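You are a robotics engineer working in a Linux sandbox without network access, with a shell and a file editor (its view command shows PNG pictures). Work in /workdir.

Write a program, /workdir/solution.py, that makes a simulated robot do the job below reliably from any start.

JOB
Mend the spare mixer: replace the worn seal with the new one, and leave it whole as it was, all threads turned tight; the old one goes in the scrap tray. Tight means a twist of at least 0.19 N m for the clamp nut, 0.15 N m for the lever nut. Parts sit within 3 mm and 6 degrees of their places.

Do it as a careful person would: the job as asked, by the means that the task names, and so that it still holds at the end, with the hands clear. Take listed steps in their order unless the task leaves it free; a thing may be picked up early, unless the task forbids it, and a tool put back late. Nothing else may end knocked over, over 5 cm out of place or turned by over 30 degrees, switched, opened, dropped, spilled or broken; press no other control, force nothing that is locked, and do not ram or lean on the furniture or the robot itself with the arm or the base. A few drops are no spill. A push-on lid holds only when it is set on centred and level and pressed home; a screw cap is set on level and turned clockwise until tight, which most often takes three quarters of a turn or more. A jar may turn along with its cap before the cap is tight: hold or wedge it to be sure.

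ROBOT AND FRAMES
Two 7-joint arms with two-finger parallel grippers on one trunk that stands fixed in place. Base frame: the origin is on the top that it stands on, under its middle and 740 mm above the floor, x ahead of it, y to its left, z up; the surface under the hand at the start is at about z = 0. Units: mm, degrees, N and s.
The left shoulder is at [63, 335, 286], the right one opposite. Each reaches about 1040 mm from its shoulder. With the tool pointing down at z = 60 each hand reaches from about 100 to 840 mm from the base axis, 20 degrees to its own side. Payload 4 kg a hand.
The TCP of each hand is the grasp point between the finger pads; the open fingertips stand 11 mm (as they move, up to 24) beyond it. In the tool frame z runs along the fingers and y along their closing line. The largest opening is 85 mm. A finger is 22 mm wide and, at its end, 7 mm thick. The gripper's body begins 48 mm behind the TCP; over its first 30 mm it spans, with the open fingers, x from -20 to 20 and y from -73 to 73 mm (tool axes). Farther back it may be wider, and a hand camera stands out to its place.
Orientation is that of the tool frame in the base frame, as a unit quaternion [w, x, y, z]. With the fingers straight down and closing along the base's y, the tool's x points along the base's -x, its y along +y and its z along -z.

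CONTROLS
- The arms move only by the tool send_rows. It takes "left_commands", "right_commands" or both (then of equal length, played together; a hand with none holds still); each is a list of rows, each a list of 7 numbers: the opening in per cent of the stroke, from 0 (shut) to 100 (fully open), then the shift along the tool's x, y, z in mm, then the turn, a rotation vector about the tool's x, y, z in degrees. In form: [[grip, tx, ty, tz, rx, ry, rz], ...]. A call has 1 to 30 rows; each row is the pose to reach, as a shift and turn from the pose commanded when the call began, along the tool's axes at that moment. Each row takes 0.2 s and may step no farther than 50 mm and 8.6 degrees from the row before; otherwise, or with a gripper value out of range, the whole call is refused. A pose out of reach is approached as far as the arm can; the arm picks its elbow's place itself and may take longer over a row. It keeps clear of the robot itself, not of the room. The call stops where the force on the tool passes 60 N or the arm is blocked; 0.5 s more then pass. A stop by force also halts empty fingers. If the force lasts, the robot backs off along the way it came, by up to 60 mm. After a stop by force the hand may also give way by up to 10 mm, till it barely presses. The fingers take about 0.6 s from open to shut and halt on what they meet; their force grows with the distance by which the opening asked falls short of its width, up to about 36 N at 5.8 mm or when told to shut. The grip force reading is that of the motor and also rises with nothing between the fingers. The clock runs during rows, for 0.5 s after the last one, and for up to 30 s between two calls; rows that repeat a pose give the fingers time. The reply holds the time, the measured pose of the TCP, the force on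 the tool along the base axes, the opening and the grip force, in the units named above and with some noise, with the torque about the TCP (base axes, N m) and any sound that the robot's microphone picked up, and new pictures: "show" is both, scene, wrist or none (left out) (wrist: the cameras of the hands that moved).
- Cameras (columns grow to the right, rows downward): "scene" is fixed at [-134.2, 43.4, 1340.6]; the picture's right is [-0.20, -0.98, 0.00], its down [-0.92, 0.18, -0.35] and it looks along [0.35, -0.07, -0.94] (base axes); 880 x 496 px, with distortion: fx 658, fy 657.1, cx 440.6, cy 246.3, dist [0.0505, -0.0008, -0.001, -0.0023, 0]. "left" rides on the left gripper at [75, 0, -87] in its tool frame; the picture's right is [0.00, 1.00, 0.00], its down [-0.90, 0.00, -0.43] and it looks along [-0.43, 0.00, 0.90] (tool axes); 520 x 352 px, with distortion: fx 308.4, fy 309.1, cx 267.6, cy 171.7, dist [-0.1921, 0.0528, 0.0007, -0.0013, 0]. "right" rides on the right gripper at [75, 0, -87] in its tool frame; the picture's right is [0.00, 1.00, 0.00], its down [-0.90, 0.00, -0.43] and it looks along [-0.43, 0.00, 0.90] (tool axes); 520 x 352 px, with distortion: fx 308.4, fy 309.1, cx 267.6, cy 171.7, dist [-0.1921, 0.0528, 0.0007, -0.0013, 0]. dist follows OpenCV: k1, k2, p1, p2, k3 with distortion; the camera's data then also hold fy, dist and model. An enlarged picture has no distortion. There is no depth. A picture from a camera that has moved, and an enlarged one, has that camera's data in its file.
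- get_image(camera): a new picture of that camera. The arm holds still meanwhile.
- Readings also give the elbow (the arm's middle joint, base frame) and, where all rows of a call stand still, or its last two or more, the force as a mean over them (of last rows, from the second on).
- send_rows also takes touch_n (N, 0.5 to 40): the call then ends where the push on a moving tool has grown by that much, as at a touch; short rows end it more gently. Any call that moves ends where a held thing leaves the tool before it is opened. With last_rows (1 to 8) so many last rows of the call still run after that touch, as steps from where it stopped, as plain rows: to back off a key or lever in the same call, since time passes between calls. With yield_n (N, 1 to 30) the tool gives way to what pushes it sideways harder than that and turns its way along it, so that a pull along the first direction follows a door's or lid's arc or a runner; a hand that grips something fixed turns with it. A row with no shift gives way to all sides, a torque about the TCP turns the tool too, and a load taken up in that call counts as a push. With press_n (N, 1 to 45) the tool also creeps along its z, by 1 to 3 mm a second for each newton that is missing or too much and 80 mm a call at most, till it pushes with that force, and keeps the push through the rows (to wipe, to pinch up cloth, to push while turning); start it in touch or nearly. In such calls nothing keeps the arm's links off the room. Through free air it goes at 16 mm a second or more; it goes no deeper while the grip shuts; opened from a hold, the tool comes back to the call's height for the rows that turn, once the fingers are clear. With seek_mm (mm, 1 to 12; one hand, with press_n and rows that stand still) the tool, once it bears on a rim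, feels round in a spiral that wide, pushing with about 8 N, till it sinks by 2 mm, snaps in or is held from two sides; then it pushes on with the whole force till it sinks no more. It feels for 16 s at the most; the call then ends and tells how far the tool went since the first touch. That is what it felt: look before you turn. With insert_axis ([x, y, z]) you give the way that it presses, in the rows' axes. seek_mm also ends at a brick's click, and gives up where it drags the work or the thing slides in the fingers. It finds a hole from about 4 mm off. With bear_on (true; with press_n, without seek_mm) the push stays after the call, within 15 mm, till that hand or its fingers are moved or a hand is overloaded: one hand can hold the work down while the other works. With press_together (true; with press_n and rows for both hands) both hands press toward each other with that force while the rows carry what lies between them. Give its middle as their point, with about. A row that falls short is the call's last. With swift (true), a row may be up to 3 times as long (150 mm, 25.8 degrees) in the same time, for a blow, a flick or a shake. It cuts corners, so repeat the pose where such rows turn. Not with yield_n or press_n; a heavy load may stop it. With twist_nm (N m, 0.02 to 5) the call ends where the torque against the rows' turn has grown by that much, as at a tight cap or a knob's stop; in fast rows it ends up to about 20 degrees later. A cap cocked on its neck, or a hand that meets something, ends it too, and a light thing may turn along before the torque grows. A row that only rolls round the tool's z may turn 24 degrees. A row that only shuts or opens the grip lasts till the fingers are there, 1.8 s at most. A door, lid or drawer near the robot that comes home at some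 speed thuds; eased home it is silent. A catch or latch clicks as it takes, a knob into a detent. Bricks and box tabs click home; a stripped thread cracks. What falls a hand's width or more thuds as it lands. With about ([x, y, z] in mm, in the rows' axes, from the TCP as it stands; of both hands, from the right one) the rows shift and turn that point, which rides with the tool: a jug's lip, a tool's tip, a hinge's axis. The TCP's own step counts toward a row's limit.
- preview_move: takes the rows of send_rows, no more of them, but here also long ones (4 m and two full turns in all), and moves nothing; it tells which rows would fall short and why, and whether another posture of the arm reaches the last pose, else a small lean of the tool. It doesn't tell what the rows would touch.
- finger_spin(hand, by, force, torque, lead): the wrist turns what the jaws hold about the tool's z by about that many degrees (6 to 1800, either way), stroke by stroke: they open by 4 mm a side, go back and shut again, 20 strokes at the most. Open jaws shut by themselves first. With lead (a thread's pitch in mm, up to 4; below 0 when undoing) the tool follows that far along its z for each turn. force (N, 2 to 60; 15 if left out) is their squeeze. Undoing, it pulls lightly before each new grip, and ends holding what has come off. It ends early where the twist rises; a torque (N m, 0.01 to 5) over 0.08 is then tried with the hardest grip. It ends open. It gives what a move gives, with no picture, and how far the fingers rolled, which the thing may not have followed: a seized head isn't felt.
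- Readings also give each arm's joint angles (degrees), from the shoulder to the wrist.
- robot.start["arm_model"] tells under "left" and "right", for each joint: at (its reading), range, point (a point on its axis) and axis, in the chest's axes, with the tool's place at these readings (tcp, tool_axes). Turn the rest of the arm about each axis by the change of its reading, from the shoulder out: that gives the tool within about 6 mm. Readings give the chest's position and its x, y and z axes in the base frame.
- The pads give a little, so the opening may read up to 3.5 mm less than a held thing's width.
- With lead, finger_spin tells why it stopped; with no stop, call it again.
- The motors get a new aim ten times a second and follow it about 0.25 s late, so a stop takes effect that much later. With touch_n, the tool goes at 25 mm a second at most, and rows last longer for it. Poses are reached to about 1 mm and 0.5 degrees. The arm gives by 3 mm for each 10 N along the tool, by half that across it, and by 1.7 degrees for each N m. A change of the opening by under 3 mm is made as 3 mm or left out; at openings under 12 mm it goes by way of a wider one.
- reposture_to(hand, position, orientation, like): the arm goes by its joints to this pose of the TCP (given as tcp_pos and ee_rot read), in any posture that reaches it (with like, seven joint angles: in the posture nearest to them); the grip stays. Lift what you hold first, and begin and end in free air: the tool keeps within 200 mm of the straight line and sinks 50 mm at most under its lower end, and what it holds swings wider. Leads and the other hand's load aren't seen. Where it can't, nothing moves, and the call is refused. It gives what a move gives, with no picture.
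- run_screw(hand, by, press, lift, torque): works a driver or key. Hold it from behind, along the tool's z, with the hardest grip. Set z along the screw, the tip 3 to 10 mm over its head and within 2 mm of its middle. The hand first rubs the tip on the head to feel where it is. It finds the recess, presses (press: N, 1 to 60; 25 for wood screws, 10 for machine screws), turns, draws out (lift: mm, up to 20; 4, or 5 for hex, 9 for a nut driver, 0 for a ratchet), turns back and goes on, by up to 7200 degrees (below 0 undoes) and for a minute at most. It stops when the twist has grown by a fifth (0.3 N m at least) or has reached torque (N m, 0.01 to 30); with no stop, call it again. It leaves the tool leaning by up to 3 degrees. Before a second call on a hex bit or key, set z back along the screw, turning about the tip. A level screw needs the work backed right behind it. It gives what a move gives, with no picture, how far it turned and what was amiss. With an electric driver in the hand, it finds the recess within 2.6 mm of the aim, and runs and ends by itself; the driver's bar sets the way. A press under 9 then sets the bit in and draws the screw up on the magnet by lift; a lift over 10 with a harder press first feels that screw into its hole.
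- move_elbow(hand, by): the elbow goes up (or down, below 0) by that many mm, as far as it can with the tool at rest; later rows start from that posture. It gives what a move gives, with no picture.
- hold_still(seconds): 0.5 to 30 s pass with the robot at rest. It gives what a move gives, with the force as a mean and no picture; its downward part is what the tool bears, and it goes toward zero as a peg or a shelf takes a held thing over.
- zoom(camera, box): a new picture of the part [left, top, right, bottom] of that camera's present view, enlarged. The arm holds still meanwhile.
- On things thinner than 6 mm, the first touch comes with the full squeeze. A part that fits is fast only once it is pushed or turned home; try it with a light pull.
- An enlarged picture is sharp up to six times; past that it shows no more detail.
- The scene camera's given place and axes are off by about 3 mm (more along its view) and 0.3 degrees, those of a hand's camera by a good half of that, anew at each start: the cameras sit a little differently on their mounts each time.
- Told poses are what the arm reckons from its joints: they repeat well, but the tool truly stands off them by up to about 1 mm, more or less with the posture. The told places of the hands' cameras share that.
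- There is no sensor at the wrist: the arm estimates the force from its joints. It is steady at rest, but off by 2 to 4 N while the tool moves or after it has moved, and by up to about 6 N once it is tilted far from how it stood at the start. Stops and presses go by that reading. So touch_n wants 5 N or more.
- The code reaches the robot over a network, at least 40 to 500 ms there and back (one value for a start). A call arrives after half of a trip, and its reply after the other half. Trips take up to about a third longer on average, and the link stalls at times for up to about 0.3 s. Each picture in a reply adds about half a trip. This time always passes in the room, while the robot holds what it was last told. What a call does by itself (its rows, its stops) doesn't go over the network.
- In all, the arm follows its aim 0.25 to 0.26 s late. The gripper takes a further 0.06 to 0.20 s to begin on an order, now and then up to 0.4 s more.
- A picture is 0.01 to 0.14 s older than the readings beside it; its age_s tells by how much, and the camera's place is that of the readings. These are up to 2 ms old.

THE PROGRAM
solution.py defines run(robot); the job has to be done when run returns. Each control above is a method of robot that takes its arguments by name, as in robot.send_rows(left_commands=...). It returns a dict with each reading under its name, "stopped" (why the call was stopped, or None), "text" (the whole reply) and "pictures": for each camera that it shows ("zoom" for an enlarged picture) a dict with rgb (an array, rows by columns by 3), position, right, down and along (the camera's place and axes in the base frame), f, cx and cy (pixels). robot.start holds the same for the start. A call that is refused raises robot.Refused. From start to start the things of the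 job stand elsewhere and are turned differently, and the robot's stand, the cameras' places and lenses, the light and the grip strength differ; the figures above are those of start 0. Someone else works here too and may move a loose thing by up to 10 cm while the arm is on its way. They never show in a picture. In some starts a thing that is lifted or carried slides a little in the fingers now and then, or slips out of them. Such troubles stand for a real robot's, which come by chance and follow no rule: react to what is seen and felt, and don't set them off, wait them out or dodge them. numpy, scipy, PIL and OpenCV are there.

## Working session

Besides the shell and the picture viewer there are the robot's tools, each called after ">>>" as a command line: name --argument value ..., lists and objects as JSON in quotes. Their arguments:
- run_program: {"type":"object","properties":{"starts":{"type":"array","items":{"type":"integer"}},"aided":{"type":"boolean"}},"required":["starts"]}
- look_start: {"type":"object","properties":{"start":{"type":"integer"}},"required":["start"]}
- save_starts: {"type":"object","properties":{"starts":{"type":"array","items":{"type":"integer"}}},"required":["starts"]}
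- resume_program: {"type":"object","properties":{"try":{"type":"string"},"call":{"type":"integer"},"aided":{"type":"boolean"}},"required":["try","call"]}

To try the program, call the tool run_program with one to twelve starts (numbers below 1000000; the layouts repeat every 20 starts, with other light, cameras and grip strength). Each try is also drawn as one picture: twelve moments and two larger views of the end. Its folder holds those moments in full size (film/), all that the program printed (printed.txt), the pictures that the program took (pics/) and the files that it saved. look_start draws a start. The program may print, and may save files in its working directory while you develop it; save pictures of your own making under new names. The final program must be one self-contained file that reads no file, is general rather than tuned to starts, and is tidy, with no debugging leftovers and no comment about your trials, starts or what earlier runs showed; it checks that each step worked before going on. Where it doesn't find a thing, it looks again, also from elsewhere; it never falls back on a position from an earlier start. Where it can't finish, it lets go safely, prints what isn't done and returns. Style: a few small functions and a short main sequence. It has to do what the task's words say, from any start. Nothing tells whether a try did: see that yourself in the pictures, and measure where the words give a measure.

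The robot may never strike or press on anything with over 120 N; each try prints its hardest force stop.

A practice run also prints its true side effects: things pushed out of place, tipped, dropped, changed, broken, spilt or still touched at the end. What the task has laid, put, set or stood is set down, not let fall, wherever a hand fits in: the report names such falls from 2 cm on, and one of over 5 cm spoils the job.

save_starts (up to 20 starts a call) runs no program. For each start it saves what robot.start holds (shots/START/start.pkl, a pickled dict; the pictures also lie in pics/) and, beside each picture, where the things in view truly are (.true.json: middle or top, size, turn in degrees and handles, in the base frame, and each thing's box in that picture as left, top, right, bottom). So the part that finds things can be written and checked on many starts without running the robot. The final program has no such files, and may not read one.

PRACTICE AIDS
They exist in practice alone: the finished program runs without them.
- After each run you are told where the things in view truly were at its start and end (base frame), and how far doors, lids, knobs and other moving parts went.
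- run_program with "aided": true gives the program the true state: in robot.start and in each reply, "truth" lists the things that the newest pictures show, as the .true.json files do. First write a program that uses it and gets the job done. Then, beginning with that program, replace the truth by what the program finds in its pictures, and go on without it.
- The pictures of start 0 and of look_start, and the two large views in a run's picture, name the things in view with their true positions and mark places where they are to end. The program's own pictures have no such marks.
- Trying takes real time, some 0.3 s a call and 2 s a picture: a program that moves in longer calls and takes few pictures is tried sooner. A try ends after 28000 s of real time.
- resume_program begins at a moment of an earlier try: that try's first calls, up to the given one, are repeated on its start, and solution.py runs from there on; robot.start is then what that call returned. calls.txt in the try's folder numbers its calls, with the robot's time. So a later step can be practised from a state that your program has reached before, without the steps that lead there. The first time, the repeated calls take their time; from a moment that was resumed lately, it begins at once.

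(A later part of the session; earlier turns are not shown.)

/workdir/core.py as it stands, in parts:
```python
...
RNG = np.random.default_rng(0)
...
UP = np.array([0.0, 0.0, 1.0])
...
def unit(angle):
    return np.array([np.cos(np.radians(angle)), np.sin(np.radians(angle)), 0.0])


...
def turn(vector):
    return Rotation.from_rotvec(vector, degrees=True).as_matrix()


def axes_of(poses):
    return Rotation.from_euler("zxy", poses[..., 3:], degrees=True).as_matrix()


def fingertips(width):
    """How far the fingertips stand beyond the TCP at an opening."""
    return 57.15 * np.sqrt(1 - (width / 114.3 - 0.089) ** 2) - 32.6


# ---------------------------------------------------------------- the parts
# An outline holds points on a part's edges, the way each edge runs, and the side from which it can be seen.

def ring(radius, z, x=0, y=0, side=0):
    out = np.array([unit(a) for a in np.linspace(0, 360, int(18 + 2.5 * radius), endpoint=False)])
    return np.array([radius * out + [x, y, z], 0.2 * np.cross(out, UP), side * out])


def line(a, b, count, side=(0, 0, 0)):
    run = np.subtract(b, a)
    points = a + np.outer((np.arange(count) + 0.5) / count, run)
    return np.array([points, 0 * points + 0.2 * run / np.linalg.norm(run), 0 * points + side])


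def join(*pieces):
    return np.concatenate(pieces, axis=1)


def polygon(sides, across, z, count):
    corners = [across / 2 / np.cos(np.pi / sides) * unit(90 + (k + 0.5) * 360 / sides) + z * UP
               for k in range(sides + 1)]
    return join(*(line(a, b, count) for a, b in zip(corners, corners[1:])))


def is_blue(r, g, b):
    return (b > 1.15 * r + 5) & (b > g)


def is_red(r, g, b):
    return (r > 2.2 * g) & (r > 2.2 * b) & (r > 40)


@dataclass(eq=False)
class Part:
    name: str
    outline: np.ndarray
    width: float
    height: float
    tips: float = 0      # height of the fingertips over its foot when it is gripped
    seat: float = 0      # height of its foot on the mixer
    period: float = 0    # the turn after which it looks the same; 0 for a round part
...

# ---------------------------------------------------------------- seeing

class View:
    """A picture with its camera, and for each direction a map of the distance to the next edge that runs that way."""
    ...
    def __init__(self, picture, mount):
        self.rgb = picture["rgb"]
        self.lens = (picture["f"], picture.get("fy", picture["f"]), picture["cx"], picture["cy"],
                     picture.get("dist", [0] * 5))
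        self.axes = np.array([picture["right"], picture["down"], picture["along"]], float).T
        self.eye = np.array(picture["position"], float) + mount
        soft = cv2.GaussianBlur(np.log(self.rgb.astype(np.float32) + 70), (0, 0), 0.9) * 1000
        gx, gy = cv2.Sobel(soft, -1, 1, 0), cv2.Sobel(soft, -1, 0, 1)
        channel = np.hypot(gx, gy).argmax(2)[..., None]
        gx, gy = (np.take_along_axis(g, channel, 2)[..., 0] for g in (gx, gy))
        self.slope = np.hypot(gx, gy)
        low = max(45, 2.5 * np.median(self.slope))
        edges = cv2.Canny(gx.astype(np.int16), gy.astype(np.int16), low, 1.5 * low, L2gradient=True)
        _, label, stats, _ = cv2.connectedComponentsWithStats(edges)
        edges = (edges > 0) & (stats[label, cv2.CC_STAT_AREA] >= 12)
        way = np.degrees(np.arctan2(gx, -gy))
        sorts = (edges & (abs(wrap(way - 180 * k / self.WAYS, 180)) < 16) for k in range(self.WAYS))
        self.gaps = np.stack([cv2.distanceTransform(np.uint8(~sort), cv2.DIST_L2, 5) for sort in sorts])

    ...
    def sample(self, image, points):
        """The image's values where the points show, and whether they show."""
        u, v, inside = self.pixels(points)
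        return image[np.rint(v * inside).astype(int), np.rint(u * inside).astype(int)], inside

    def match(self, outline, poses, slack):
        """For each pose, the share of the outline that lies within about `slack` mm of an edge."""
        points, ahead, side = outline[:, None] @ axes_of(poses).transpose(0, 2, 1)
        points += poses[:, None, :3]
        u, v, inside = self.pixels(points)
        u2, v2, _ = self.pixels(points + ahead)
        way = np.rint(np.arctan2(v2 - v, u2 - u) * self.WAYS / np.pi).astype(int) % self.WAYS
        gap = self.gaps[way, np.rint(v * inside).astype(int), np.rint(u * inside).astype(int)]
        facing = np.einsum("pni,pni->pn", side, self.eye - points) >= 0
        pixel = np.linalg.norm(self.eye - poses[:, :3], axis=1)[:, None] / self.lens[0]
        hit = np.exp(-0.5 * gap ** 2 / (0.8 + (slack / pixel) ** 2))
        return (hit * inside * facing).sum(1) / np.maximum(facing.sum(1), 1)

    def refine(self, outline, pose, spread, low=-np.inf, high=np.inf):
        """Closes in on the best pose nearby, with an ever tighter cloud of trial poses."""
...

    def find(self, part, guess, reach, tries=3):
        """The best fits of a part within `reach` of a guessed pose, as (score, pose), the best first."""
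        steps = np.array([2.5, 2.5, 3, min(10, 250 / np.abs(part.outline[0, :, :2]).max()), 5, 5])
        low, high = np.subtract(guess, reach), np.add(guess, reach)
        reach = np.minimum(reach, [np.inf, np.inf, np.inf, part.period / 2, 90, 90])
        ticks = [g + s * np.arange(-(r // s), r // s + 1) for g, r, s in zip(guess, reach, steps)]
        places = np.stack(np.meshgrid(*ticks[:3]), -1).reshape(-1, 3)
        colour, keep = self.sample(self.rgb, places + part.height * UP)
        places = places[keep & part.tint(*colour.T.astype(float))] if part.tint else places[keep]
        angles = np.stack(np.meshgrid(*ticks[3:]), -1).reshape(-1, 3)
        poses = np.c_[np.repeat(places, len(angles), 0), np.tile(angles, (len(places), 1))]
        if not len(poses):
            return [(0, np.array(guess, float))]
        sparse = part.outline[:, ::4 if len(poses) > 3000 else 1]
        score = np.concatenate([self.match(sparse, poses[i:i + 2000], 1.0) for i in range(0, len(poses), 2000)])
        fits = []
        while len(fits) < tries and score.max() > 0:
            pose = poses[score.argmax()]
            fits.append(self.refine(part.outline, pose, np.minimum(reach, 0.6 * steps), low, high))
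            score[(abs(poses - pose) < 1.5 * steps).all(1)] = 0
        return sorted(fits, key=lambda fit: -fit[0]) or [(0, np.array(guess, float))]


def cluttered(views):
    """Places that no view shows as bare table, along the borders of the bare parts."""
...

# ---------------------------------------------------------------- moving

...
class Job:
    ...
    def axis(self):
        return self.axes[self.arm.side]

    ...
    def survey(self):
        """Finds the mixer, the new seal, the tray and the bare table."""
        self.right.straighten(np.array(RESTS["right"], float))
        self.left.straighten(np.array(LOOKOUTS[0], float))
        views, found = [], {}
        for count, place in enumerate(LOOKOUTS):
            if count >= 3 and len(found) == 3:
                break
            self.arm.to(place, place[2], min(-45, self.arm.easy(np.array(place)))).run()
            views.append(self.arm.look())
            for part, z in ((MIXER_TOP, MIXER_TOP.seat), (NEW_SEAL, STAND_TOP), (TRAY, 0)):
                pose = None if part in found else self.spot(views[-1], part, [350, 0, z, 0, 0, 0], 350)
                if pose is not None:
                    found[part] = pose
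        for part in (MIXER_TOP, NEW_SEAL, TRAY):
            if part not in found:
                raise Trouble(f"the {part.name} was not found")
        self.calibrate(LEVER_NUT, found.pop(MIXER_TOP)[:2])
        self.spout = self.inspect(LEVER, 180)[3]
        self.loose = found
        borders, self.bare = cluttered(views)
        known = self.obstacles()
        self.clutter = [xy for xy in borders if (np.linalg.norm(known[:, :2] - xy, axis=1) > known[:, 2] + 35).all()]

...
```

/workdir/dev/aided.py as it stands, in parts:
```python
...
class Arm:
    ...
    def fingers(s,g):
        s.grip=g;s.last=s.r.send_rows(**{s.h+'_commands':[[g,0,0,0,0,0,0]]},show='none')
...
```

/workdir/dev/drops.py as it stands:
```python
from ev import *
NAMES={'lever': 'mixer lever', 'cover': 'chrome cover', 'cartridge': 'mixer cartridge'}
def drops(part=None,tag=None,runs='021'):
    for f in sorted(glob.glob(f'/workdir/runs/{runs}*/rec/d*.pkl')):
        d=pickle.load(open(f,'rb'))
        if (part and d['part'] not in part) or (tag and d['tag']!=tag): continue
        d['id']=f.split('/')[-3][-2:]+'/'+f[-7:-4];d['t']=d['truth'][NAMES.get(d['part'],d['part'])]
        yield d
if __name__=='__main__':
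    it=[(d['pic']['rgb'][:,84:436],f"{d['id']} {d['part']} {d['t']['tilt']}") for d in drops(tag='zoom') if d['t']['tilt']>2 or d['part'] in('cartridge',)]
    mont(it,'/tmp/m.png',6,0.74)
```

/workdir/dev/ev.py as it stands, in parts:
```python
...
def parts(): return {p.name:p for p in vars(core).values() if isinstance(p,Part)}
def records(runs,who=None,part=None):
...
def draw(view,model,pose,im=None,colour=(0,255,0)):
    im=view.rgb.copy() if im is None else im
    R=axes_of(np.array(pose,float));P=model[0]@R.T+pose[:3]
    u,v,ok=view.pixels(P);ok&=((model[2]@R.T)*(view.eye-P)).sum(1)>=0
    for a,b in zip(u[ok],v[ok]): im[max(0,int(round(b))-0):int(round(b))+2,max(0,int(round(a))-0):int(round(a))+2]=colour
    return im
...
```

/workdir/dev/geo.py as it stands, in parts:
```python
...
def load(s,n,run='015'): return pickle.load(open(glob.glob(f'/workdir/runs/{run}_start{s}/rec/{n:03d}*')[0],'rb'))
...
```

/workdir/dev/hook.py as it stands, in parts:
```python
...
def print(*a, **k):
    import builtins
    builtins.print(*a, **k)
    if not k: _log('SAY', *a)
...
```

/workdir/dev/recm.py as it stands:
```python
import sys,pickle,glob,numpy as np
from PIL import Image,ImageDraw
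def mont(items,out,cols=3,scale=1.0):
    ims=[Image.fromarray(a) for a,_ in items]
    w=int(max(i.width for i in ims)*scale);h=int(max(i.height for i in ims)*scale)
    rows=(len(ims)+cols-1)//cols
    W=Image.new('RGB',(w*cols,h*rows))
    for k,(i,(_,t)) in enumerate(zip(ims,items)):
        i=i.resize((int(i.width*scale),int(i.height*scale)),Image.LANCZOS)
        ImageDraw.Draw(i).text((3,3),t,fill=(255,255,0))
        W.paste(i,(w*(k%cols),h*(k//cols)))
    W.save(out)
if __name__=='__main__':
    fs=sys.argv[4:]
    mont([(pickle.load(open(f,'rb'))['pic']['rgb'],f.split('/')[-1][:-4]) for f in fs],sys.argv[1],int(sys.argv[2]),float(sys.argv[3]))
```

```bash
cd /workdir && for s in 100 110 114; do echo $s; sed -n '/^== put_on cover/,/^== move lever/p' runs/022_start$s/log.txt | grep -E "put_on|snap|heard|SAY|first touch|inspect" | grep -v "^==" | sed -E 's/ (Mz|j)=[^ ]*( [-0-9, ]*\])?//g; s/STOP stopped in (row [0-9]+).*/STOP \1/' | cut -c1-170; done; echo; for s in 100 102 106 110 114; do echo $s; grep -E "^== put_on|FIND.* put_on|measure_hold.*\[0...?\] |first touch" runs/022_start$s/log.txt | sed -n '/== put_on/,$p' | sed -E 's/FIND [0-9]+ //; s/\[[0-9., ]+\] \[[^]]*\] //; s/tilt.*//; s/t=.*//; s/>> the .* touch:/SEEK/; s/measure_hold [a-z ]*/H /;s/  put_on [a-z'"'"' ]*/A /' | tr -s ' ' | tr '\n' ' ' | sed 's/==/\n/g' | cut -c1-200; echo; done
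```

```text
100
  FIND 249 put_on clamp nut [0.67, 0.67, 0.56] [ 279.3 -120.8   78.5 -154.5    0.     0. ] err=[ 0.3 -0.8  0.5] -0.5 tilt=0.0 0.2s
[250] t=527.6 put_on l  p=[279.7, -120.7, 244.2] F=[-1.4, -0.3, 0.3] w=54.7 gf=31.8 
[251] t=533.0 put_on l {'touch_n': 8} p=[279.1, -120.7, 137.5] F=[0.5, -1.8, 1.5] w=54.7 gf=32.1 STOP row 24
[252] t=534.1 put_on l {'touch_n': 8} p=[279.1, -120.7, 137.5] F=[-0.7, -1.1, 0.7] w=54.7 gf=31.7 STOP row 2
[253] t=536.3 snap_on l {'touch_n': 25} p=[278.8, -120.7, 136.1] F=[-1.1, -1.2, -2.0] w=54.7 gf=31.1 STOP row 8
   >> heard: snap
[255] t=539.3 put_on l  p=[279.4, -120.9, 216.5] F=[-0.4, -0.1, -0.1] w=69.2 gf=0.1 
[256] t=540.3 inspect l  p=[279.5, -121.8, 216.5] F=[-0.2, -0.6, -0.1] w=85.1 gf=0.0 
  FIND 257 inspect cover [0.66, 0.66, 0.66] [ 279.1 -120.4   75.6 -180.     0.     0. ] err=[ 0.1 -0.4 -0.4] 0.0 tilt=0.0 0.2s
110
  FIND 257 put_on clamp nut [0.62, 0.61, 0.57] [ 377.8 -220.    78.5  152.6    0.     0. ] err=[-1.2  0.   0.5] -0.4 tilt=0.0 0.3s
[258] t=590.5 put_on l  p=[378.1, -220.3, 244.4] F=[-1.8, 1.1, -1.0] w=55.2 gf=40.4 
[259] t=595.9 put_on l {'touch_n': 8} p=[378.3, -219.9, 137.1] F=[-0.5, 0.0, -0.3] w=55.2 gf=39.7 STOP row 24
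[260] t=597.1 put_on l {'touch_n': 8} p=[378.8, -219.9, 137.1] F=[-0.6, 0.4, 0.1] w=55.2 gf=39.9 STOP row 2
[261] t=600.0 snap_on l {'touch_n': 25} p=[378.6, -219.4, 135.6] F=[0.0, 0.0, -1.9] w=55.2 gf=39.6 STOP row 9
   >> heard: snap
[263] t=603.2 put_on l  p=[379.0, -220.5, 217.0] F=[-0.3, -0.9, -3.2] w=70.0 gf=0.1 
[264] t=604.7 inspect l  p=[377.7, -220.9, 215.8] F=[-0.1, 0.2, -3.5] w=84.7 gf=0.1 
  FIND 265 inspect cover [0.7, 0.7, 0.69] [ 377.5 -219.9   76.6  179.7    0.     0. ] err=[-1.5  0.1  0.6] 0.0 tilt=0.0 0.2s
114
  FIND 346 put_on clamp nut [0.71, 0.71, 0.53] [378.3 -70.   78.5 155.4   0.    0. ] err=[-0.7 -0.   0.5] -1.6 tilt=0.0 0.3s
[347] t=857.6 put_on l  p=[379.3, -69.1, 244.4] F=[1.4, -2.7, -1.8] w=55.2 gf=32.8 
[348] t=863.3 put_on l {'touch_n': 8} p=[378.6, -69.1, 137.2] F=[0.9, 0.1, 1.1] w=55.2 gf=33.1 STOP row 24
[349] t=864.6 put_on l {'touch_n': 8} p=[378.6, -69.1, 137.2] F=[0.8, -0.5, 1.0] w=55.2 gf=32.8 STOP row 2
[350] t=867.2 snap_on l {'touch_n': 25} p=[379.5, -69.9, 132.5] F=[-1.7, 2.6, 18.3] w=55.2 gf=32.6 
[351] t=868.2 snap_on l {'touch_n': 15} p=[379.4, -70.0, 132.1] F=[-2.7, 2.7, 18.8] w=55.2 gf=33.0 
SAY cover: the cover does not snap home
SAY cover: something is in the way of the cover
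  FIND 380 put_on clamp nut [0.72, 0.71, 0.52] [378.6 -70.5  78.5 157.4   0.    0. ] err=[-0.4 -0.5  0.5] 0.4 tilt=0.0 0.2s
[381] t=927.2 put_on l  p=[378.9, -70.2, 244.4] F=[-0.8, -0.3, 0.4] w=54.9 gf=33.1 
[382] t=932.9 put_on l {'touch_n': 8} p=[379.1, -69.8, 137.4] F=[-2.1, -0.7, 0.3] w=54.9 gf=33.1 STOP row 24
[383] t=934.3 put_on l {'touch_n': 8} p=[379.4, -69.8, 137.4] F=[-1.8, -1.1, 0.9] w=54.9 gf=32.9 STOP row 2
[384] t=936.9 snap_on l {'touch_n': 25} p=[379.2, -69.4, 136.1] F=[-2.5, -0.1, -0.2] w=54.9 gf=33.0 STOP row 9
   >> heard: snap
[386] t=940.5 put_on l  p=[379.8, -70.3, 216.1] F=[-1.6, -0.4, -1.3] w=68.9 gf=0.0 
[387] t=942.2 inspect l  p=[378.5, -70.7, 216.0] F=[-2.0, -0.6, -0.2] w=84.8 gf=0.0 
  FIND 388 inspect cover [0.66, 0.66] [378.3 -69.8  75.6 179.6   0.    0. ] err=[-0.7  0.2 -0.4] 0.0 tilt=0.0 0.2s

100

 put_on new seal   H =[-1.4 -2.1 -0.5] -0.3  A 0.2s 
 put_on cartridge   H =[ 2. -2. -0.3] -0.3   H 0.0s A =[ 1.2 -1.7 -0.5] 0.3  
 put_on clamp nut   H =[-0.6 -1.7 0.3] -1.6  A =[-1.2 -1.7 -0.5] -2.5  
 put_on cover   H =[-0.3 -1.1 0.1] 0.0  A =[ 0.3 -0.8 0.5] -0.5  
 put_on lever   H =[-0.7 -1.8 0.3] 0.1  A =[-0.5 -1.5 0. ] 0.0  
 put_on lever nut   H =[ 0.2 -1.6 -0.2] 0.0  A =[-1.2 -2.9 1. ] -0.8   SEEK [-0.6, -1.5, -0.8] 

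102

 put_on new seal  A 0.3s  SEEK [-1.3, -1.1, -11.7] 
 put_on cartridge  

106

 put_on new seal   H =[-1.3 2.1 -0.3] -0.5  A 0.2s 
 put_on cartridge   H =[-1. 2.3 -0.6] -3.7  A =[-0.8 1.4 -0.5] 0.0  
 put_on clamp nut   H =[-1.6 -0.7 -0.1] -1.2  A =[-0.3 0.2 -0.5] -1.4  
 put_on cover   H =[-1. 1.6 -0.2] 0.0  A =[-0.6 2. 0.5] -0.6   SEEK [-0.5, 1.1, 0.1]  SEEK [0.7, 0.9, -0.1] 
 put_on cover   H =[-0.7 1.2 -0.1] 0.0  A =[-0.7 2. 0.5] -2.7  
 put_on lever   H =[-2.1 0.9 -0. ] 0.8  A =[-1.4 1.1 0. ] 0.0  
 put_on lever nut   H =[-0.1 1.4 -0.4] 0.0  A =[-1.2 0.5 1. ] -0.3  

110

 put_on new seal   H =[-0.7 1.6 -0.6] -0.2  A 0.2s  SEEK [-0.8, 2.0, -0.2] 
 put_on cartridge   H =[-0.5 1.3 -0.3] -3.8   H 0.0s A =[-1. 1. -0.5] 0.3  
 put_on clamp nut  A =[-2.5 -0.9 -0.5] -1.4  
 put_on cover   H =[-1.1 0. 0.5] 0.0  A =[-1.2 0. 0.5] -0.4  
 put_on lever  A =[-2. -0.1 0. ] 0.0  
 put_on lever nut   H =[-0.5 -0. -0.9] 0.0  A =[-1.7 -1. 1. ] -0.2  

114

 put_on new seal  A 0.2s 
 put_on cartridge   H =[-1.3 0.5 -0.1] 1.1   H 0.0s A =[-1.2 -0.1 -0.5] 0.5  
 put_on clamp nut   H =[-2.7 -1.5 0.1] -1.1  A =[-0.5 -0.6 -0.5] 0.9  
 put_on clamp nut   H =[-0.9 -2.3 0.4] 2.6  A =[-1.1 -1.8 -0.5] -1.5  
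 put_on clamp nut  A =[-0.6 -1.1 -0.5] 0.7  
 put_on cover   H =[-0.8 0.6 -0.3] 0.0  A =[-0.7 -0. 0.5] -1.6   H =[-0.3 -1.5 0. ] 0.0  
 put_on cover   H =[-0.4 -0.6 0.6] 0.0  A =[-0.4 -0.5 0.5] 0.4  
 put_on lever  A =[-0.6 -0.6 0. ] 0.0  
 put_on lever nut   H =[-0.5 -0.5 -0.4] 0.0  A =[-0.7 -2.5 1. ] -1.1  
```

```bash
cd /workdir
python3 - <<'E'
import sys;sys.path[:0]=['/workdir/dev']
from drops import *
it=[]
for d in drops(part=['cartridge'],tag='zoom'):
    it.append((d['pic']['rgb'][:,84:436],f"{d['id']} {d['t']['tilt']}"))
    print(d['id'],d['t']['centre'],d['t']['size'],d['truth'].get('thrust ring',{}).get('centre'),d['truth'].get('thrust ring',{}).get('size'))
for k in records('022_start102,022_start103',who=['measure_hold'],part=['cartridge']):
    if k['fits'][0][0]<0.35 and len(it)<5 and k['id'][4:7] not in [i[1][4:7] for i in it]: it.append((k['pic']['rgb'][:,84:436],k['id']))
for k in records('022_start100',who=['inspect'],part=['cartridge']):
    im=k['pic']['rgb'][100:276,172:348];it.append((cv2.resize(im,(352,352)),k['id']));break
mont(it,'/tmp/m.png',3,1)
E
```

```text
60/131 [296.0, -120.0, 137.0] [35.0, 35.0, 83.0] [296.0, -120.0, 136.0] [35.0, 35.0, 8.0]
70/146 [52.0, -83.0, 18.0] [35.0, 35.0, 83.0] [239.0, -134.0, 9.0] [35.0, 35.0, 8.0]
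76/135 [378.0, -21.0, 135.0] [35.0, 35.0, 83.0] [378.0, -21.0, 133.0] [35.0, 35.0, 8.0]
```

View /tmp/m.png

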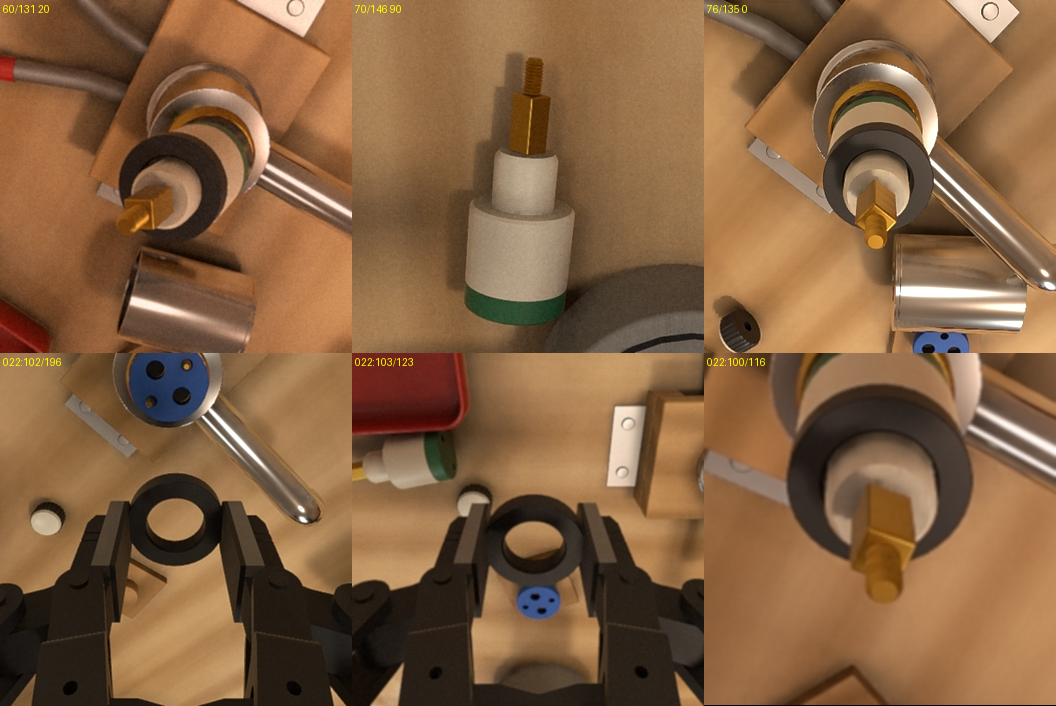

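```bash
cd /workdir && python3 - <<'E'
s=open('core.py').read()
def rep(a,b,n=1):
    global s
    assert s.count(a)>=1,a
    s=s.replace(a,b) if n==0 else s.replace(a,b,n)
a=s.index('# ---------------------------------------------------------------- the parts');b=s.index('# ---------------------------------------------------------------- seeing')
s=s[:a]+'''# ---------------------------------------------------------------- the parts
# An outline holds points on a part's edges, the way each edge runs, the side from which it can be seen,
# and, for the contour of a round wall, the wall's radius along its axis.

def ring(radius, z, x=0, y=0, side=0, face=0):
    out = np.array([unit(a) for a in np.linspace(0, 360, int(18 + 2.5 * radius), endpoint=False)])
    return np.array([radius * out + [x, y, z], 0.2 * np.cross(out, UP), side * out + face * UP, 0 * out])


def line(a, b, count, side=(0, 0, 0), radius=0):
    run = np.subtract(b, a)
    points, way = a + np.outer((np.arange(count) + 0.5) / count, run), run / np.linalg.norm(run)
    return np.array(np.broadcast_arrays(points, 0.2 * way, side, radius * way))


def join(*pieces):
    return np.concatenate(pieces, axis=1)


def polygon(sides, across, z, count):
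    corners = [across / 2 / np.cos(np.pi / sides) * unit(90 + (k + 0.5) * 360 / sides) + z * UP
               for k in range(sides + 1)]
    return join(*(line(a, b, count) for a, b in zip(corners, corners[1:])))


def wall(radius, low, high):
    return join(*(line(low * UP, high * UP, int(6 + 0.6 * (high - low)), radius=r) for r in (radius, -radius)))


def drum(radius, low, high):
    return join(wall(radius, low, high), ring(radius, low, side=1, face=-1), ring(radius, high, side=1, face=1))


def hex_bar(across, low, high):
    edges = [line(across / 3 ** 0.5 * unit(a) + low * UP, across / 3 ** 0.5 * unit(a) + high * UP, 24, unit(a) + unit(0) / 2)
             for a in (-90, -30, 30, 90)]
    return join(*edges, polygon(6, across, high, 10)[:, 30:, :] @ turn(90 * UP))


def is_blue(r, g, b):
    return (b > 1.15 * r + 5) & (b > g)


def is_red(r, g, b):
    return (r > 2.2 * g) & (r > 2.2 * b) & (r > 40)


@dataclass(eq=False)
class Part:
    name: str
    outline: np.ndarray
    width: float
    height: float
    tips: float = 0      # height of the fingertips over its foot when it is gripped
    seat: float = 0      # height of its foot on the mixer
    period: float = 0    # the turn after which it looks the same; 0 for a round part
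    flats: float = 0     # the turn between two ways to grip it; 0 for any way
    pitch: float = 0
    turns: float = 0
    tight: float = 0     # the twist, in N m, to which a nut is turned
    tint: object = None  # a test for the colour of its middle
    pivot: tuple = ()    # of a fallen part: the height of the point to hold it by, before and after a quarter turn

    @property
    def grip(self):
        """Height of the TCP over its foot when it is gripped."""
        return self.tips + fingertips(self.width)


SEAL = join(ring(17.2, 7), ring(17.2, 0, side=1), ring(4, 7, x=8), ring(4, 7, x=-8),
            ring(2.6, 7, y=10.9), ring(2.6, 7, y=-10.9))
STEM = Part("stem", join(polygon(4, 8.8, 72, 8), *(line(6.2 * unit(a) + 55 * UP, 6.2 * unit(a) + 71 * UP, 8, unit(a))
                                                   for a in (45, 135, 225, 315))), 9, 55, period=90)
LEVER_NUT = Part("lever nut", join(ring(11.9, 14.2), ring(11.9, 14.2), ring(12, 0.7, side=1)),
                 25, 15, tips=1.5, seat=167, pitch=1, turns=6.1, tight=0.22)
LEVER = Part("lever", join(ring(21, 19, side=-1), ring(21, 19, side=-1), ring(21, -0.5, side=1), polygon(4, 9.4, 20, 10),
                           *(line((24, y, 17), (80, y, 26), 20) for y in (-9.5, 9.5))),
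             42, 20, tips=3, seat=147, period=360, flats=180)
COVER = Part("cover", join(ring(27.3, 70), ring(11.7, 70), ring(27.5, 0, side=1)), 55, 70, tips=40, seat=76)
CLAMP_NUT = Part("clamp nut", join(polygon(6, 43.2, 63.5, 12), ring(11.2, 63.5), ring(22, 0.3, side=1)),
                 44, 64, tips=36, seat=78.5, period=60, flats=60, pitch=1.5, turns=3, tight=0.3)
RING = Part("thrust ring", join(ring(17.5, 8), ring(12.3, 8), ring(17.5, 0, side=1)), 35, 8, tips=2.5, seat=129)
CARTRIDGE = Part("cartridge", join(ring(17.3, 35.3), ring(17.5, 8.3, side=1), ring(17.5, 0.2, side=1),
                                   ring(9.3, 54.3), STEM.outline), 35, 83, tips=15, seat=93, period=90)
WORN_SEAL = Part("worn seal", SEAL, 35, 7, tips=1, seat=86, period=180)
NEW_SEAL = Part("new seal", SEAL, 35, 7, tips=1, seat=86, period=180, tint=is_blue)
BOSS = Part("seal's seat", join(ring(17.8, 10), ring(25.9, 0.3), ring(3.5, 10, x=8), ring(3.5, 10, x=-8)),
            52, 25, seat=76, period=180)
TRAY = Part("scrap tray", join(*(line((-52, y, 26), (52, y, 26), 24) for y in (-47, 47)),
                               *(line((x, -35, 26), (x, 35, 26), 18) for x in (-64.5, 64.5))),
            130, 4, period=180, tint=is_red)
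MIXER_TOP = Part("mixer", join(ring(11.9, 14.2), ring(11.9, 14.2), ring(21, -1, side=-1), ring(27.3, -21, side=1)),
                 55, 15, seat=167)
STAND_TOP, TRAY_FLOOR, TALLEST = 18, 4, 83


def lying(part, outline, hold, width=None):
    """A part on its side, its top end pointing along its yaw, placed by the point at `hold` from its foot."""
    radius = part.width / 2
    outline = outline @ turn([0, -90, 0])
    outline[0] += [-hold, 0, radius]
    return Part(part.name, outline, width or part.width, part.width, tips=11 - radius / 5, period=360, flats=180,
                pivot=(radius, hold))


def inverted(part, outline, hold):
    """A part that stands on its head, with its outline as it then is."""
    radius = part.width / 2
    return Part(part.name, outline, part.width, part.height, tips=hold + 11 - 1.2 * radius, period=part.period,
                flats=part.flats, pivot=(hold, radius))


FALLEN = {
    LEVER_NUT: [lying(LEVER_NUT, drum(12.3, 0.3, 14.7), 12.5),
                inverted(LEVER_NUT, join(ring(12, 14.5), ring(12, 14.5), ring(3, 15), ring(12, 0.7, side=1)), 12.5)],
    COVER: [lying(COVER, drum(27.5, 0, 70), 42),
            inverted(COVER, join(ring(27.4, 70), ring(25.5, 70), ring(27.4, 0, side=1), wall(27.5, 0, 70)), 42)],
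    CLAMP_NUT: [lying(CLAMP_NUT, join(wall(22, 0, 18), ring(22, 0, side=1, face=-1), hex_bar(44, 18, 63.5)), 38, 47.5),
                inverted(CLAMP_NUT, join(ring(22, 64), ring(19, 64), polygon(6, 44, 46, 8)), 38)],
    CARTRIDGE: [lying(CARTRIDGE, join(drum(17.5, 0, 35.5), ring(17.5, 8.3, side=1), drum(10.4, 36, 54), wall(5, 54, 72)), 24)],
}


def squashed(seal, yaw, share):
    """A seal as it looks between the fingers."""
    across = unit(90 - yaw)
    return replace(seal, outline=seal.outline @ (np.eye(3) + (share - 1) * np.outer(across, across)))


def stroke(part):
    """How far the wrist turns a nut with one grip."""
    return 0 if not part.pitch else 180 if part.flats else 240


'''+s[b:]
rep('''        points, ahead, side = outline[:, None] @ axes_of(poses).transpose(0, 2, 1)
        points += poses[:, None, :3]
''','''        points, ahead, side, bulge = outline[:, None] @ axes_of(poses).transpose(0, 2, 1)
        points += poses[:, None, :3]
        if outline[3].any():
            across = np.cross(bulge, self.eye - points)
            points += across * (np.linalg.norm(outline[3], axis=1) / (np.linalg.norm(across, axis=2) + 1e-9))[..., None]
''')
open('core.py','w').write(s)
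E
cat > dev/f1.py <<'E'
from drops import *
P=parts();it=[]
for d in drops(tag='zoom'):
    t=d['t'];p=P[d['part']]
    if p not in FALLEN or t['centre'][2]>60 or t['tilt']<45: continue
    v=View(d['pic'],d['mount']);c=t['centre']
    res=[]
    for sh in [p]+FALLEN[p]:
        sc,pose=v.find(sh,[c[0],c[1],0,0,0,0],[25,25,0,180,0,0])[0];res.append((sc,sh,pose))
    k=1 if t['tilt']<135 else 2
    print(d['id'],p.name,t['tilt'],np.array([r[0]*100 for r in res]).round(),res[k][2][:4],c)
    if p is not COVER or len([i for i in it if 'cover' in i[1]])<3: it.append((draw(v,res[k][1].outline,res[k][2],edges(v))[:,84:436],f"{d['id']} {p.name} {t['tilt']}"))
mont(it,'/tmp/m.png',5,0.8)
E
cd dev; python3 f1.py
```

```text
60/089 cover 90 [11. 57. 15.] [241.9 -12.    0.    9.2] [234.0, -13.0, 27.0]
64/055 lever nut 90 [26. 63. 26.] [ 212.6   50.1    0.  -178.2] [220.0, 47.0, 13.0]
70/129 clamp nut 180 [30. 34. 48.] [446.8  32.4   0.   22.1] [449.0, 29.0, 36.0]
70/146 cartridge 90 [20. 64.] [ 53.3 -64.8   0.  -96.3] [52.0, -83.0, 18.0]
74/090 cover 180 [63. 27. 65.] [242.1 -13.6   0.    0. ] [243.0, -15.0, 35.0]
75/056 lever nut 180 [51. 33. 57.] [344.1  88.3   0.    0. ] [345.0, 86.0, 8.0]
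76/055 lever nut 90 [24. 68. 27.] [ 340.3  147.     0.  -104.2] [341.0, 153.0, 13.0]
76/083 cover 90 [17. 56. 17.] [278.5  35.5   0.   39.6] [273.0, 32.0, 27.0]
76/117 clamp nut 91 [14. 66. 13.] [361.2 614.8   0.  138.1] [367.0, 613.0, 22.0]
```

View /tmp/m.png

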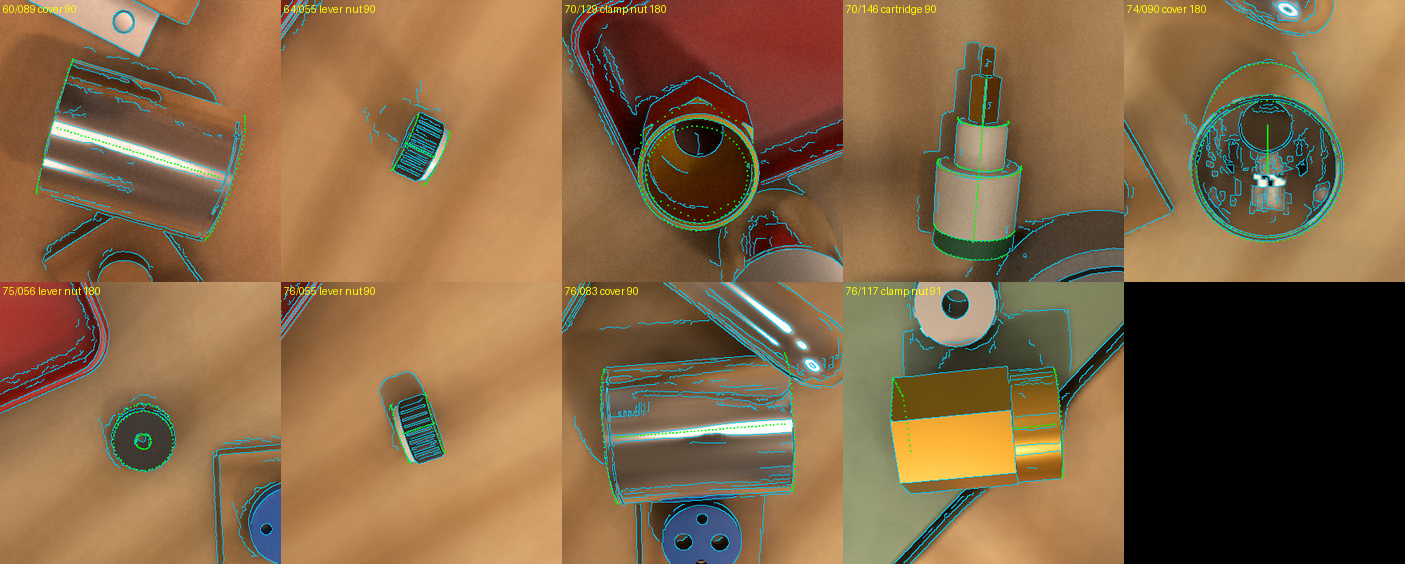

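```bash
cd /workdir/dev && cat > st.py <<'E'
import pickle,zlib,glob,numpy as np
def state(run,i=-1):
    fs=sorted(glob.glob(f'/workdir/runs/{run}/state/*'))
    st=pickle.loads(zlib.decompress(open(fs[i],'rb').read()));j=st['job']
    j['axis']=dict(j['axes'][1]).get('left') if j['axes'][1] else None
    j['things']={k[1]:v for k,v in j['loose'][1]}
    return j
E
python3 - <<'E'
from drops import *
from st import state
import re
ims=[]
for run in ('022_start108','022_start101','022_start110','022_start114'):
    j=state(run,1 if 0 else -1);im=np.full((450,650,3),40,np.uint8)
    px=lambda p:(int((750-p[1])/2),int((800-p[0])/2))
    for p in j['bare']: cv2.circle(im,px(p),2,(150,120,80),-1)
    for p in j['clutter']: cv2.circle(im,px(p),1,(255,60,60),-1)
    for r in (300,600): cv2.circle(im,px((60,330)),r//2,(90,200,255),1)
    cv2.circle(im,px(j['axis']),14,(255,255,255),2);cv2.circle(im,px((0,0)),75,(200,200,200),1)
    for n,p in j['things'].items(): cv2.circle(im,px(p),30 if 'tray' in n else 10,(0,255,0),1)
    if run.endswith('114'):
        for f in glob.glob('/workdir/runs/021*/log.txt'):
            for l in open(f):
                m=re.match(r'DROP.*to \[(.*?)\]',l)
                if m: cv2.drawMarker(im,px([float(v) for v in m[1].split()]),(255,255,0),1,6)
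    ims.append(im)
cv2.imwrite('/tmp/m.png',np.vstack([np.hstack(ims[:2]),np.hstack(ims[2:])])[...,::-1])
c=[]
for k in records('020,022',part=['lever nut'],who=['inspect','pick','measure_hold','spot','calibrate']):
    if k['fits'][0][0]>0.5:
        col,ok=k['view'].sample(k['view'].rgb,k['fits'][0][1][None,:3]+15*UP);c.append(col[0])
c=np.array(c,float);print('nut top',len(c),c.min(0),c.max(0),(c[:,2]/c[:,0]).min().round(2))
for d in drops(part=['lever nut']):
    if d['t']['tilt']>170:
        v=View(d['pic'],d['mount']);print(d['id'],v.sample(v.rgb,np.array(d['t']['centre'])[None]+[[6,0,7],[0,0,7]])[0].tolist())
E
```

```text
nut top 148 [63. 51. 37.] [249. 228. 196.] 0.54
75/051 [[48, 41, 36], [26, 20, 17]]
75/053 [[54, 50, 44], [59, 55, 49]]
75/055 [[55, 49, 43], [63, 59, 52]]
75/056 [[65, 58, 52], [54, 50, 43]]
77/050 [[117, 104, 90], [17, 7, 3]]
```

View /tmp/m.png

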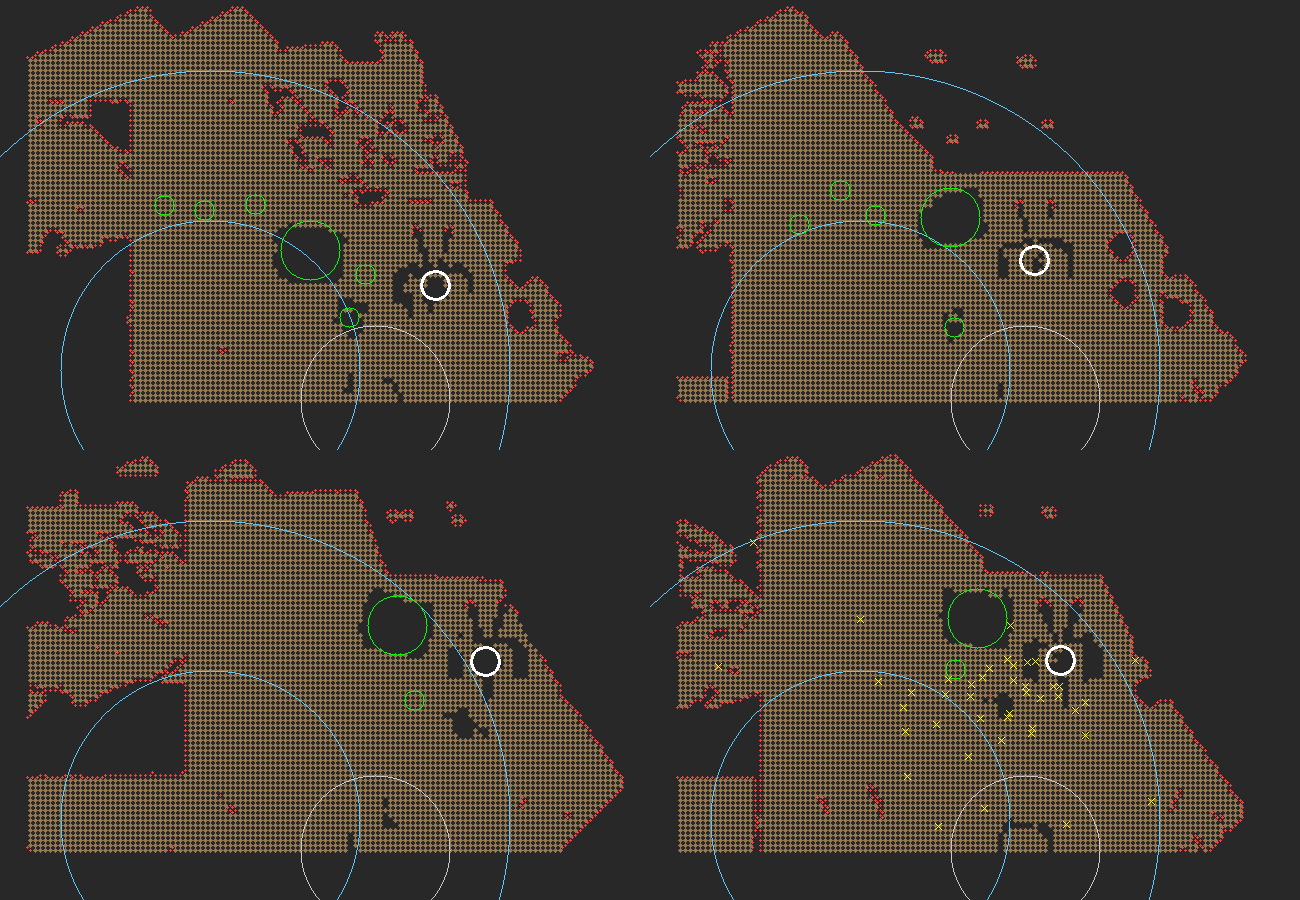

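```bash
cd /workdir && python3 - <<'E'
s=open('core.py').read()
def rep(a,b,n=1):
    global s
    assert s.count(a)>=1,a
    s=s.replace(a,b) if n==0 else s.replace(a,b,n)
def between(a,b,new):
    global s
    i=s.index(a);j=s.index(b,i);s=s[:i]+new+s[j:]
between('def hex_bar(','def is_blue','''def hex_bar(across, low, high):
    """The half of a hexagonal bar that shows when it lies on a flat."""
    corners = [across / 3 ** 0.5 * unit(a) for a in (90, 150, 210, 270)]
    return join(*(line(a + low * UP, a + high * UP, 24) for a in corners),
                *(line(a + z * UP, b + z * UP, 10) for a, b in zip(corners, corners[1:]) for z in (low, high)))


''')
rep('''@dataclass(eq=False)''','''def is_pale(r, g, b):
    return g > 100


def is_dark(r, g, b):
    return g < 95


@dataclass(eq=False)''')
rep('turns=6.1, tight=0.22)','turns=6.1, tight=0.22, tint=is_pale)')
rep('35, 8, tips=2.5, seat=129)','35, 8, tips=2.5, seat=129)')
rep('def inverted(part, outline, hold):','def inverted(part, outline, hold, tint=None):')
rep('flats=part.flats, pivot=(hold, radius))','flats=part.flats, tint=tint, pivot=(hold, radius))')
rep('join(ring(12, 14.5), ring(12, 14.5), ring(3, 15), ring(12, 0.7, side=1)), 12.5)]','join(ring(12, 14.5), ring(12, 14.5), ring(3, 15), ring(12, 0.7, side=1)), 12.5, is_dark)]')
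rep('join(ring(27.4, 70), ring(25.5, 70), ring(27.4, 0, side=1), wall(27.5, 0, 70))','join(ring(27.4, 70), ring(25.5, 70), ring(11.7, 3, side=-1), ring(27.4, 0, side=1))')
rep('join(ring(22, 64), ring(19, 64), polygon(6, 44, 46, 8))','join(ring(22, 64), ring(20.2, 64), ring(11.2, 7, side=-1), polygon(6, 44, 46, 6))')
between('    def find(self, part','# ---------------------------------------------------------------- moving','''    def tinted(self, part, places):
        """Whether the part's middle would show in this picture, and in its colour."""
        colour, inside = self.sample(self.rgb, places + part.height * UP)
        return inside & part.tint(*colour.T * self.gain) if part.tint else inside

    def find(self, part, guess, reach, tries=3, allowed=None):
        """The best fits of a part within `reach` of a guessed pose, as (score, pose), the best first."""
        steps = np.array([2.5, 2.5, 3, min(10, 250 / np.abs(part.outline[0, :, :2]).max()), 5, 5])
        low, high = np.subtract(guess, reach), np.add(guess, reach)
        reach = np.minimum(reach, [np.inf, np.inf, np.inf, part.period / 2, 90, 90])
        ticks = [g + s * np.arange(-(r // s), r // s + 1) for g, r, s in zip(guess, reach, steps)]
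        places, angles = (np.stack(np.meshgrid(*three), -1).reshape(-1, 3) for three in (ticks[:3], ticks[3:]))
        places = places[self.tinted(part, places)]
        places = places[allowed(places)] if allowed else places
        trials = RNG.permutation(len(places) * len(angles))[:300000]
        poses = np.c_[places[trials // len(angles)], angles[trials % len(angles)]]
        sparse = part.outline[:, ::4 if len(poses) > 3000 else 1]
        score = np.hstack([self.match(sparse, chunk, 1.0) for chunk in np.array_split(poses, 1 + len(poses) // 2000)])
        fits = []
        while len(fits) < tries and score.any():
            pose = poses[score.argmax()]
            fits.append(self.refine(part.outline, pose, np.minimum(reach, 0.6 * steps), low, high))
            score[(abs(poses - pose) < 1.5 * steps).all(1)] = 0
        fits = [fit for fit in fits if self.tinted(part, fit[1][:3])]
        return sorted(fits, key=lambda fit: -fit[0]) or [(0, np.array(guess, float))]


def bare_table(views):
    """Places that some view shows as bare wood, and places along their borders."""
    grid = np.stack(np.meshgrid(np.arange(0, 800, 5.0), np.arange(-500, 700, 5.0), [0.0], indexing="ij"), -1)[:, :, 0]
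    near = (abs(grid[..., :2] - (230, 100)) < (130, 220)).all(2)
    hues = [np.diff(np.log(cv2.blur(view.rgb, (3, 3)) + 5.0)) for view in views]
    samples = [view.sample(hue, grid) for view, hue in zip(views, hues)]
    usual = np.median(np.vstack([hue[inside & near] for hue, inside in samples]), 0)
    bare = np.zeros(grid.shape[:2], np.uint8)
    for view, hue in zip(views, hues):
        wood = (np.linalg.norm(hue - usual, axis=2) < 0.17) & (view.slope < max(150, 5 * np.median(view.slope)))
        shown, inside = view.sample(cv2.erode(np.uint8(wood), np.ones((3, 3))), grid)
        bare |= shown & inside
    bare = cv2.medianBlur(bare, 3)
    border = (cv2.dilate(bare, np.ones((3, 3))) > bare) & (np.indices(bare.shape).sum(0) % 2 == 0)
    return grid[::2, ::2][bare[::2, ::2] > 0], grid[border][:, :2]


''')
rep('''        self.rgb = picture["rgb"]
''','''        self.rgb = picture["rgb"]
        self.gain = 128 / max(np.median(self.rgb[..., 1]), 20)
''')
rep('borders, self.bare = cluttered(views)','self.bare, borders = bare_table(views)')
open('core.py','w').write(s)
E
cd dev; cat > b1.py <<'E'
from ev import *
import os
def survey_views(run):
    vs=[];n=int(sorted(os.listdir(f'/workdir/runs/{run}/state'))[1][:3])
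    for f in sorted(glob.glob(f'/workdir/runs/{run}/rec/[0-9]*.pkl')):
        d=pickle.load(open(f,'rb'))
        if d['n']<n and 'dist' in d['pic'] and d['pic']['dist'][0]: vs.append(View(d['pic'],np.zeros(3)))
    return vs
if __name__=='__main__':
  ims=[]
  for run in sorted(os.listdir('/workdir/runs'))[-8:]:
    vs=survey_views(run);bare,b=bare_table(vs);im=np.full((270,420,3),40,np.uint8)
    px=lambda p:(int((750-p[1])/3),int((800-p[0])/3))
    for p in bare: cv2.circle(im,px(p),2,(150,120,80),-1)
    for p in b: cv2.circle(im,px(p),1,(255,60,60),-1)
    cv2.putText(im,f'{run[-3:]} {len(vs)}',(300,20),0,0.6,(255,255,0));ims.append(im)
  cv2.imwrite('/tmp/m.png',np.vstack([np.hstack(ims[:3]),np.hstack(ims[3:6]),np.hstack(ims[6:]+[ims[0]*0])])[...,::-1])
  c={}
  for k in records('020,022',part=['lever nut'],who=['inspect','pick','measure_hold','spot','calibrate']):
    if k['fits'][0][0]>0.5:
        col,ok=k['view'].sample(k['view'].rgb,k['fits'][0][1][None,:3]+15*UP);c.setdefault(k['who'],[]).append(col[0,1]*k['view'].gain)
  print({w:np.sort(v)[:3].round() for w,v in c.items()})
E
python3 b1.py
```

```text
{'calibrate': array([120., 120., 121.]), 'inspect': array([147., 166., 185.]), 'measure_hold': array([ 91.,  98., 110.]), 'spot': array([166., 170., 175.]), 'pick': array([133., 166., 185.])}
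```

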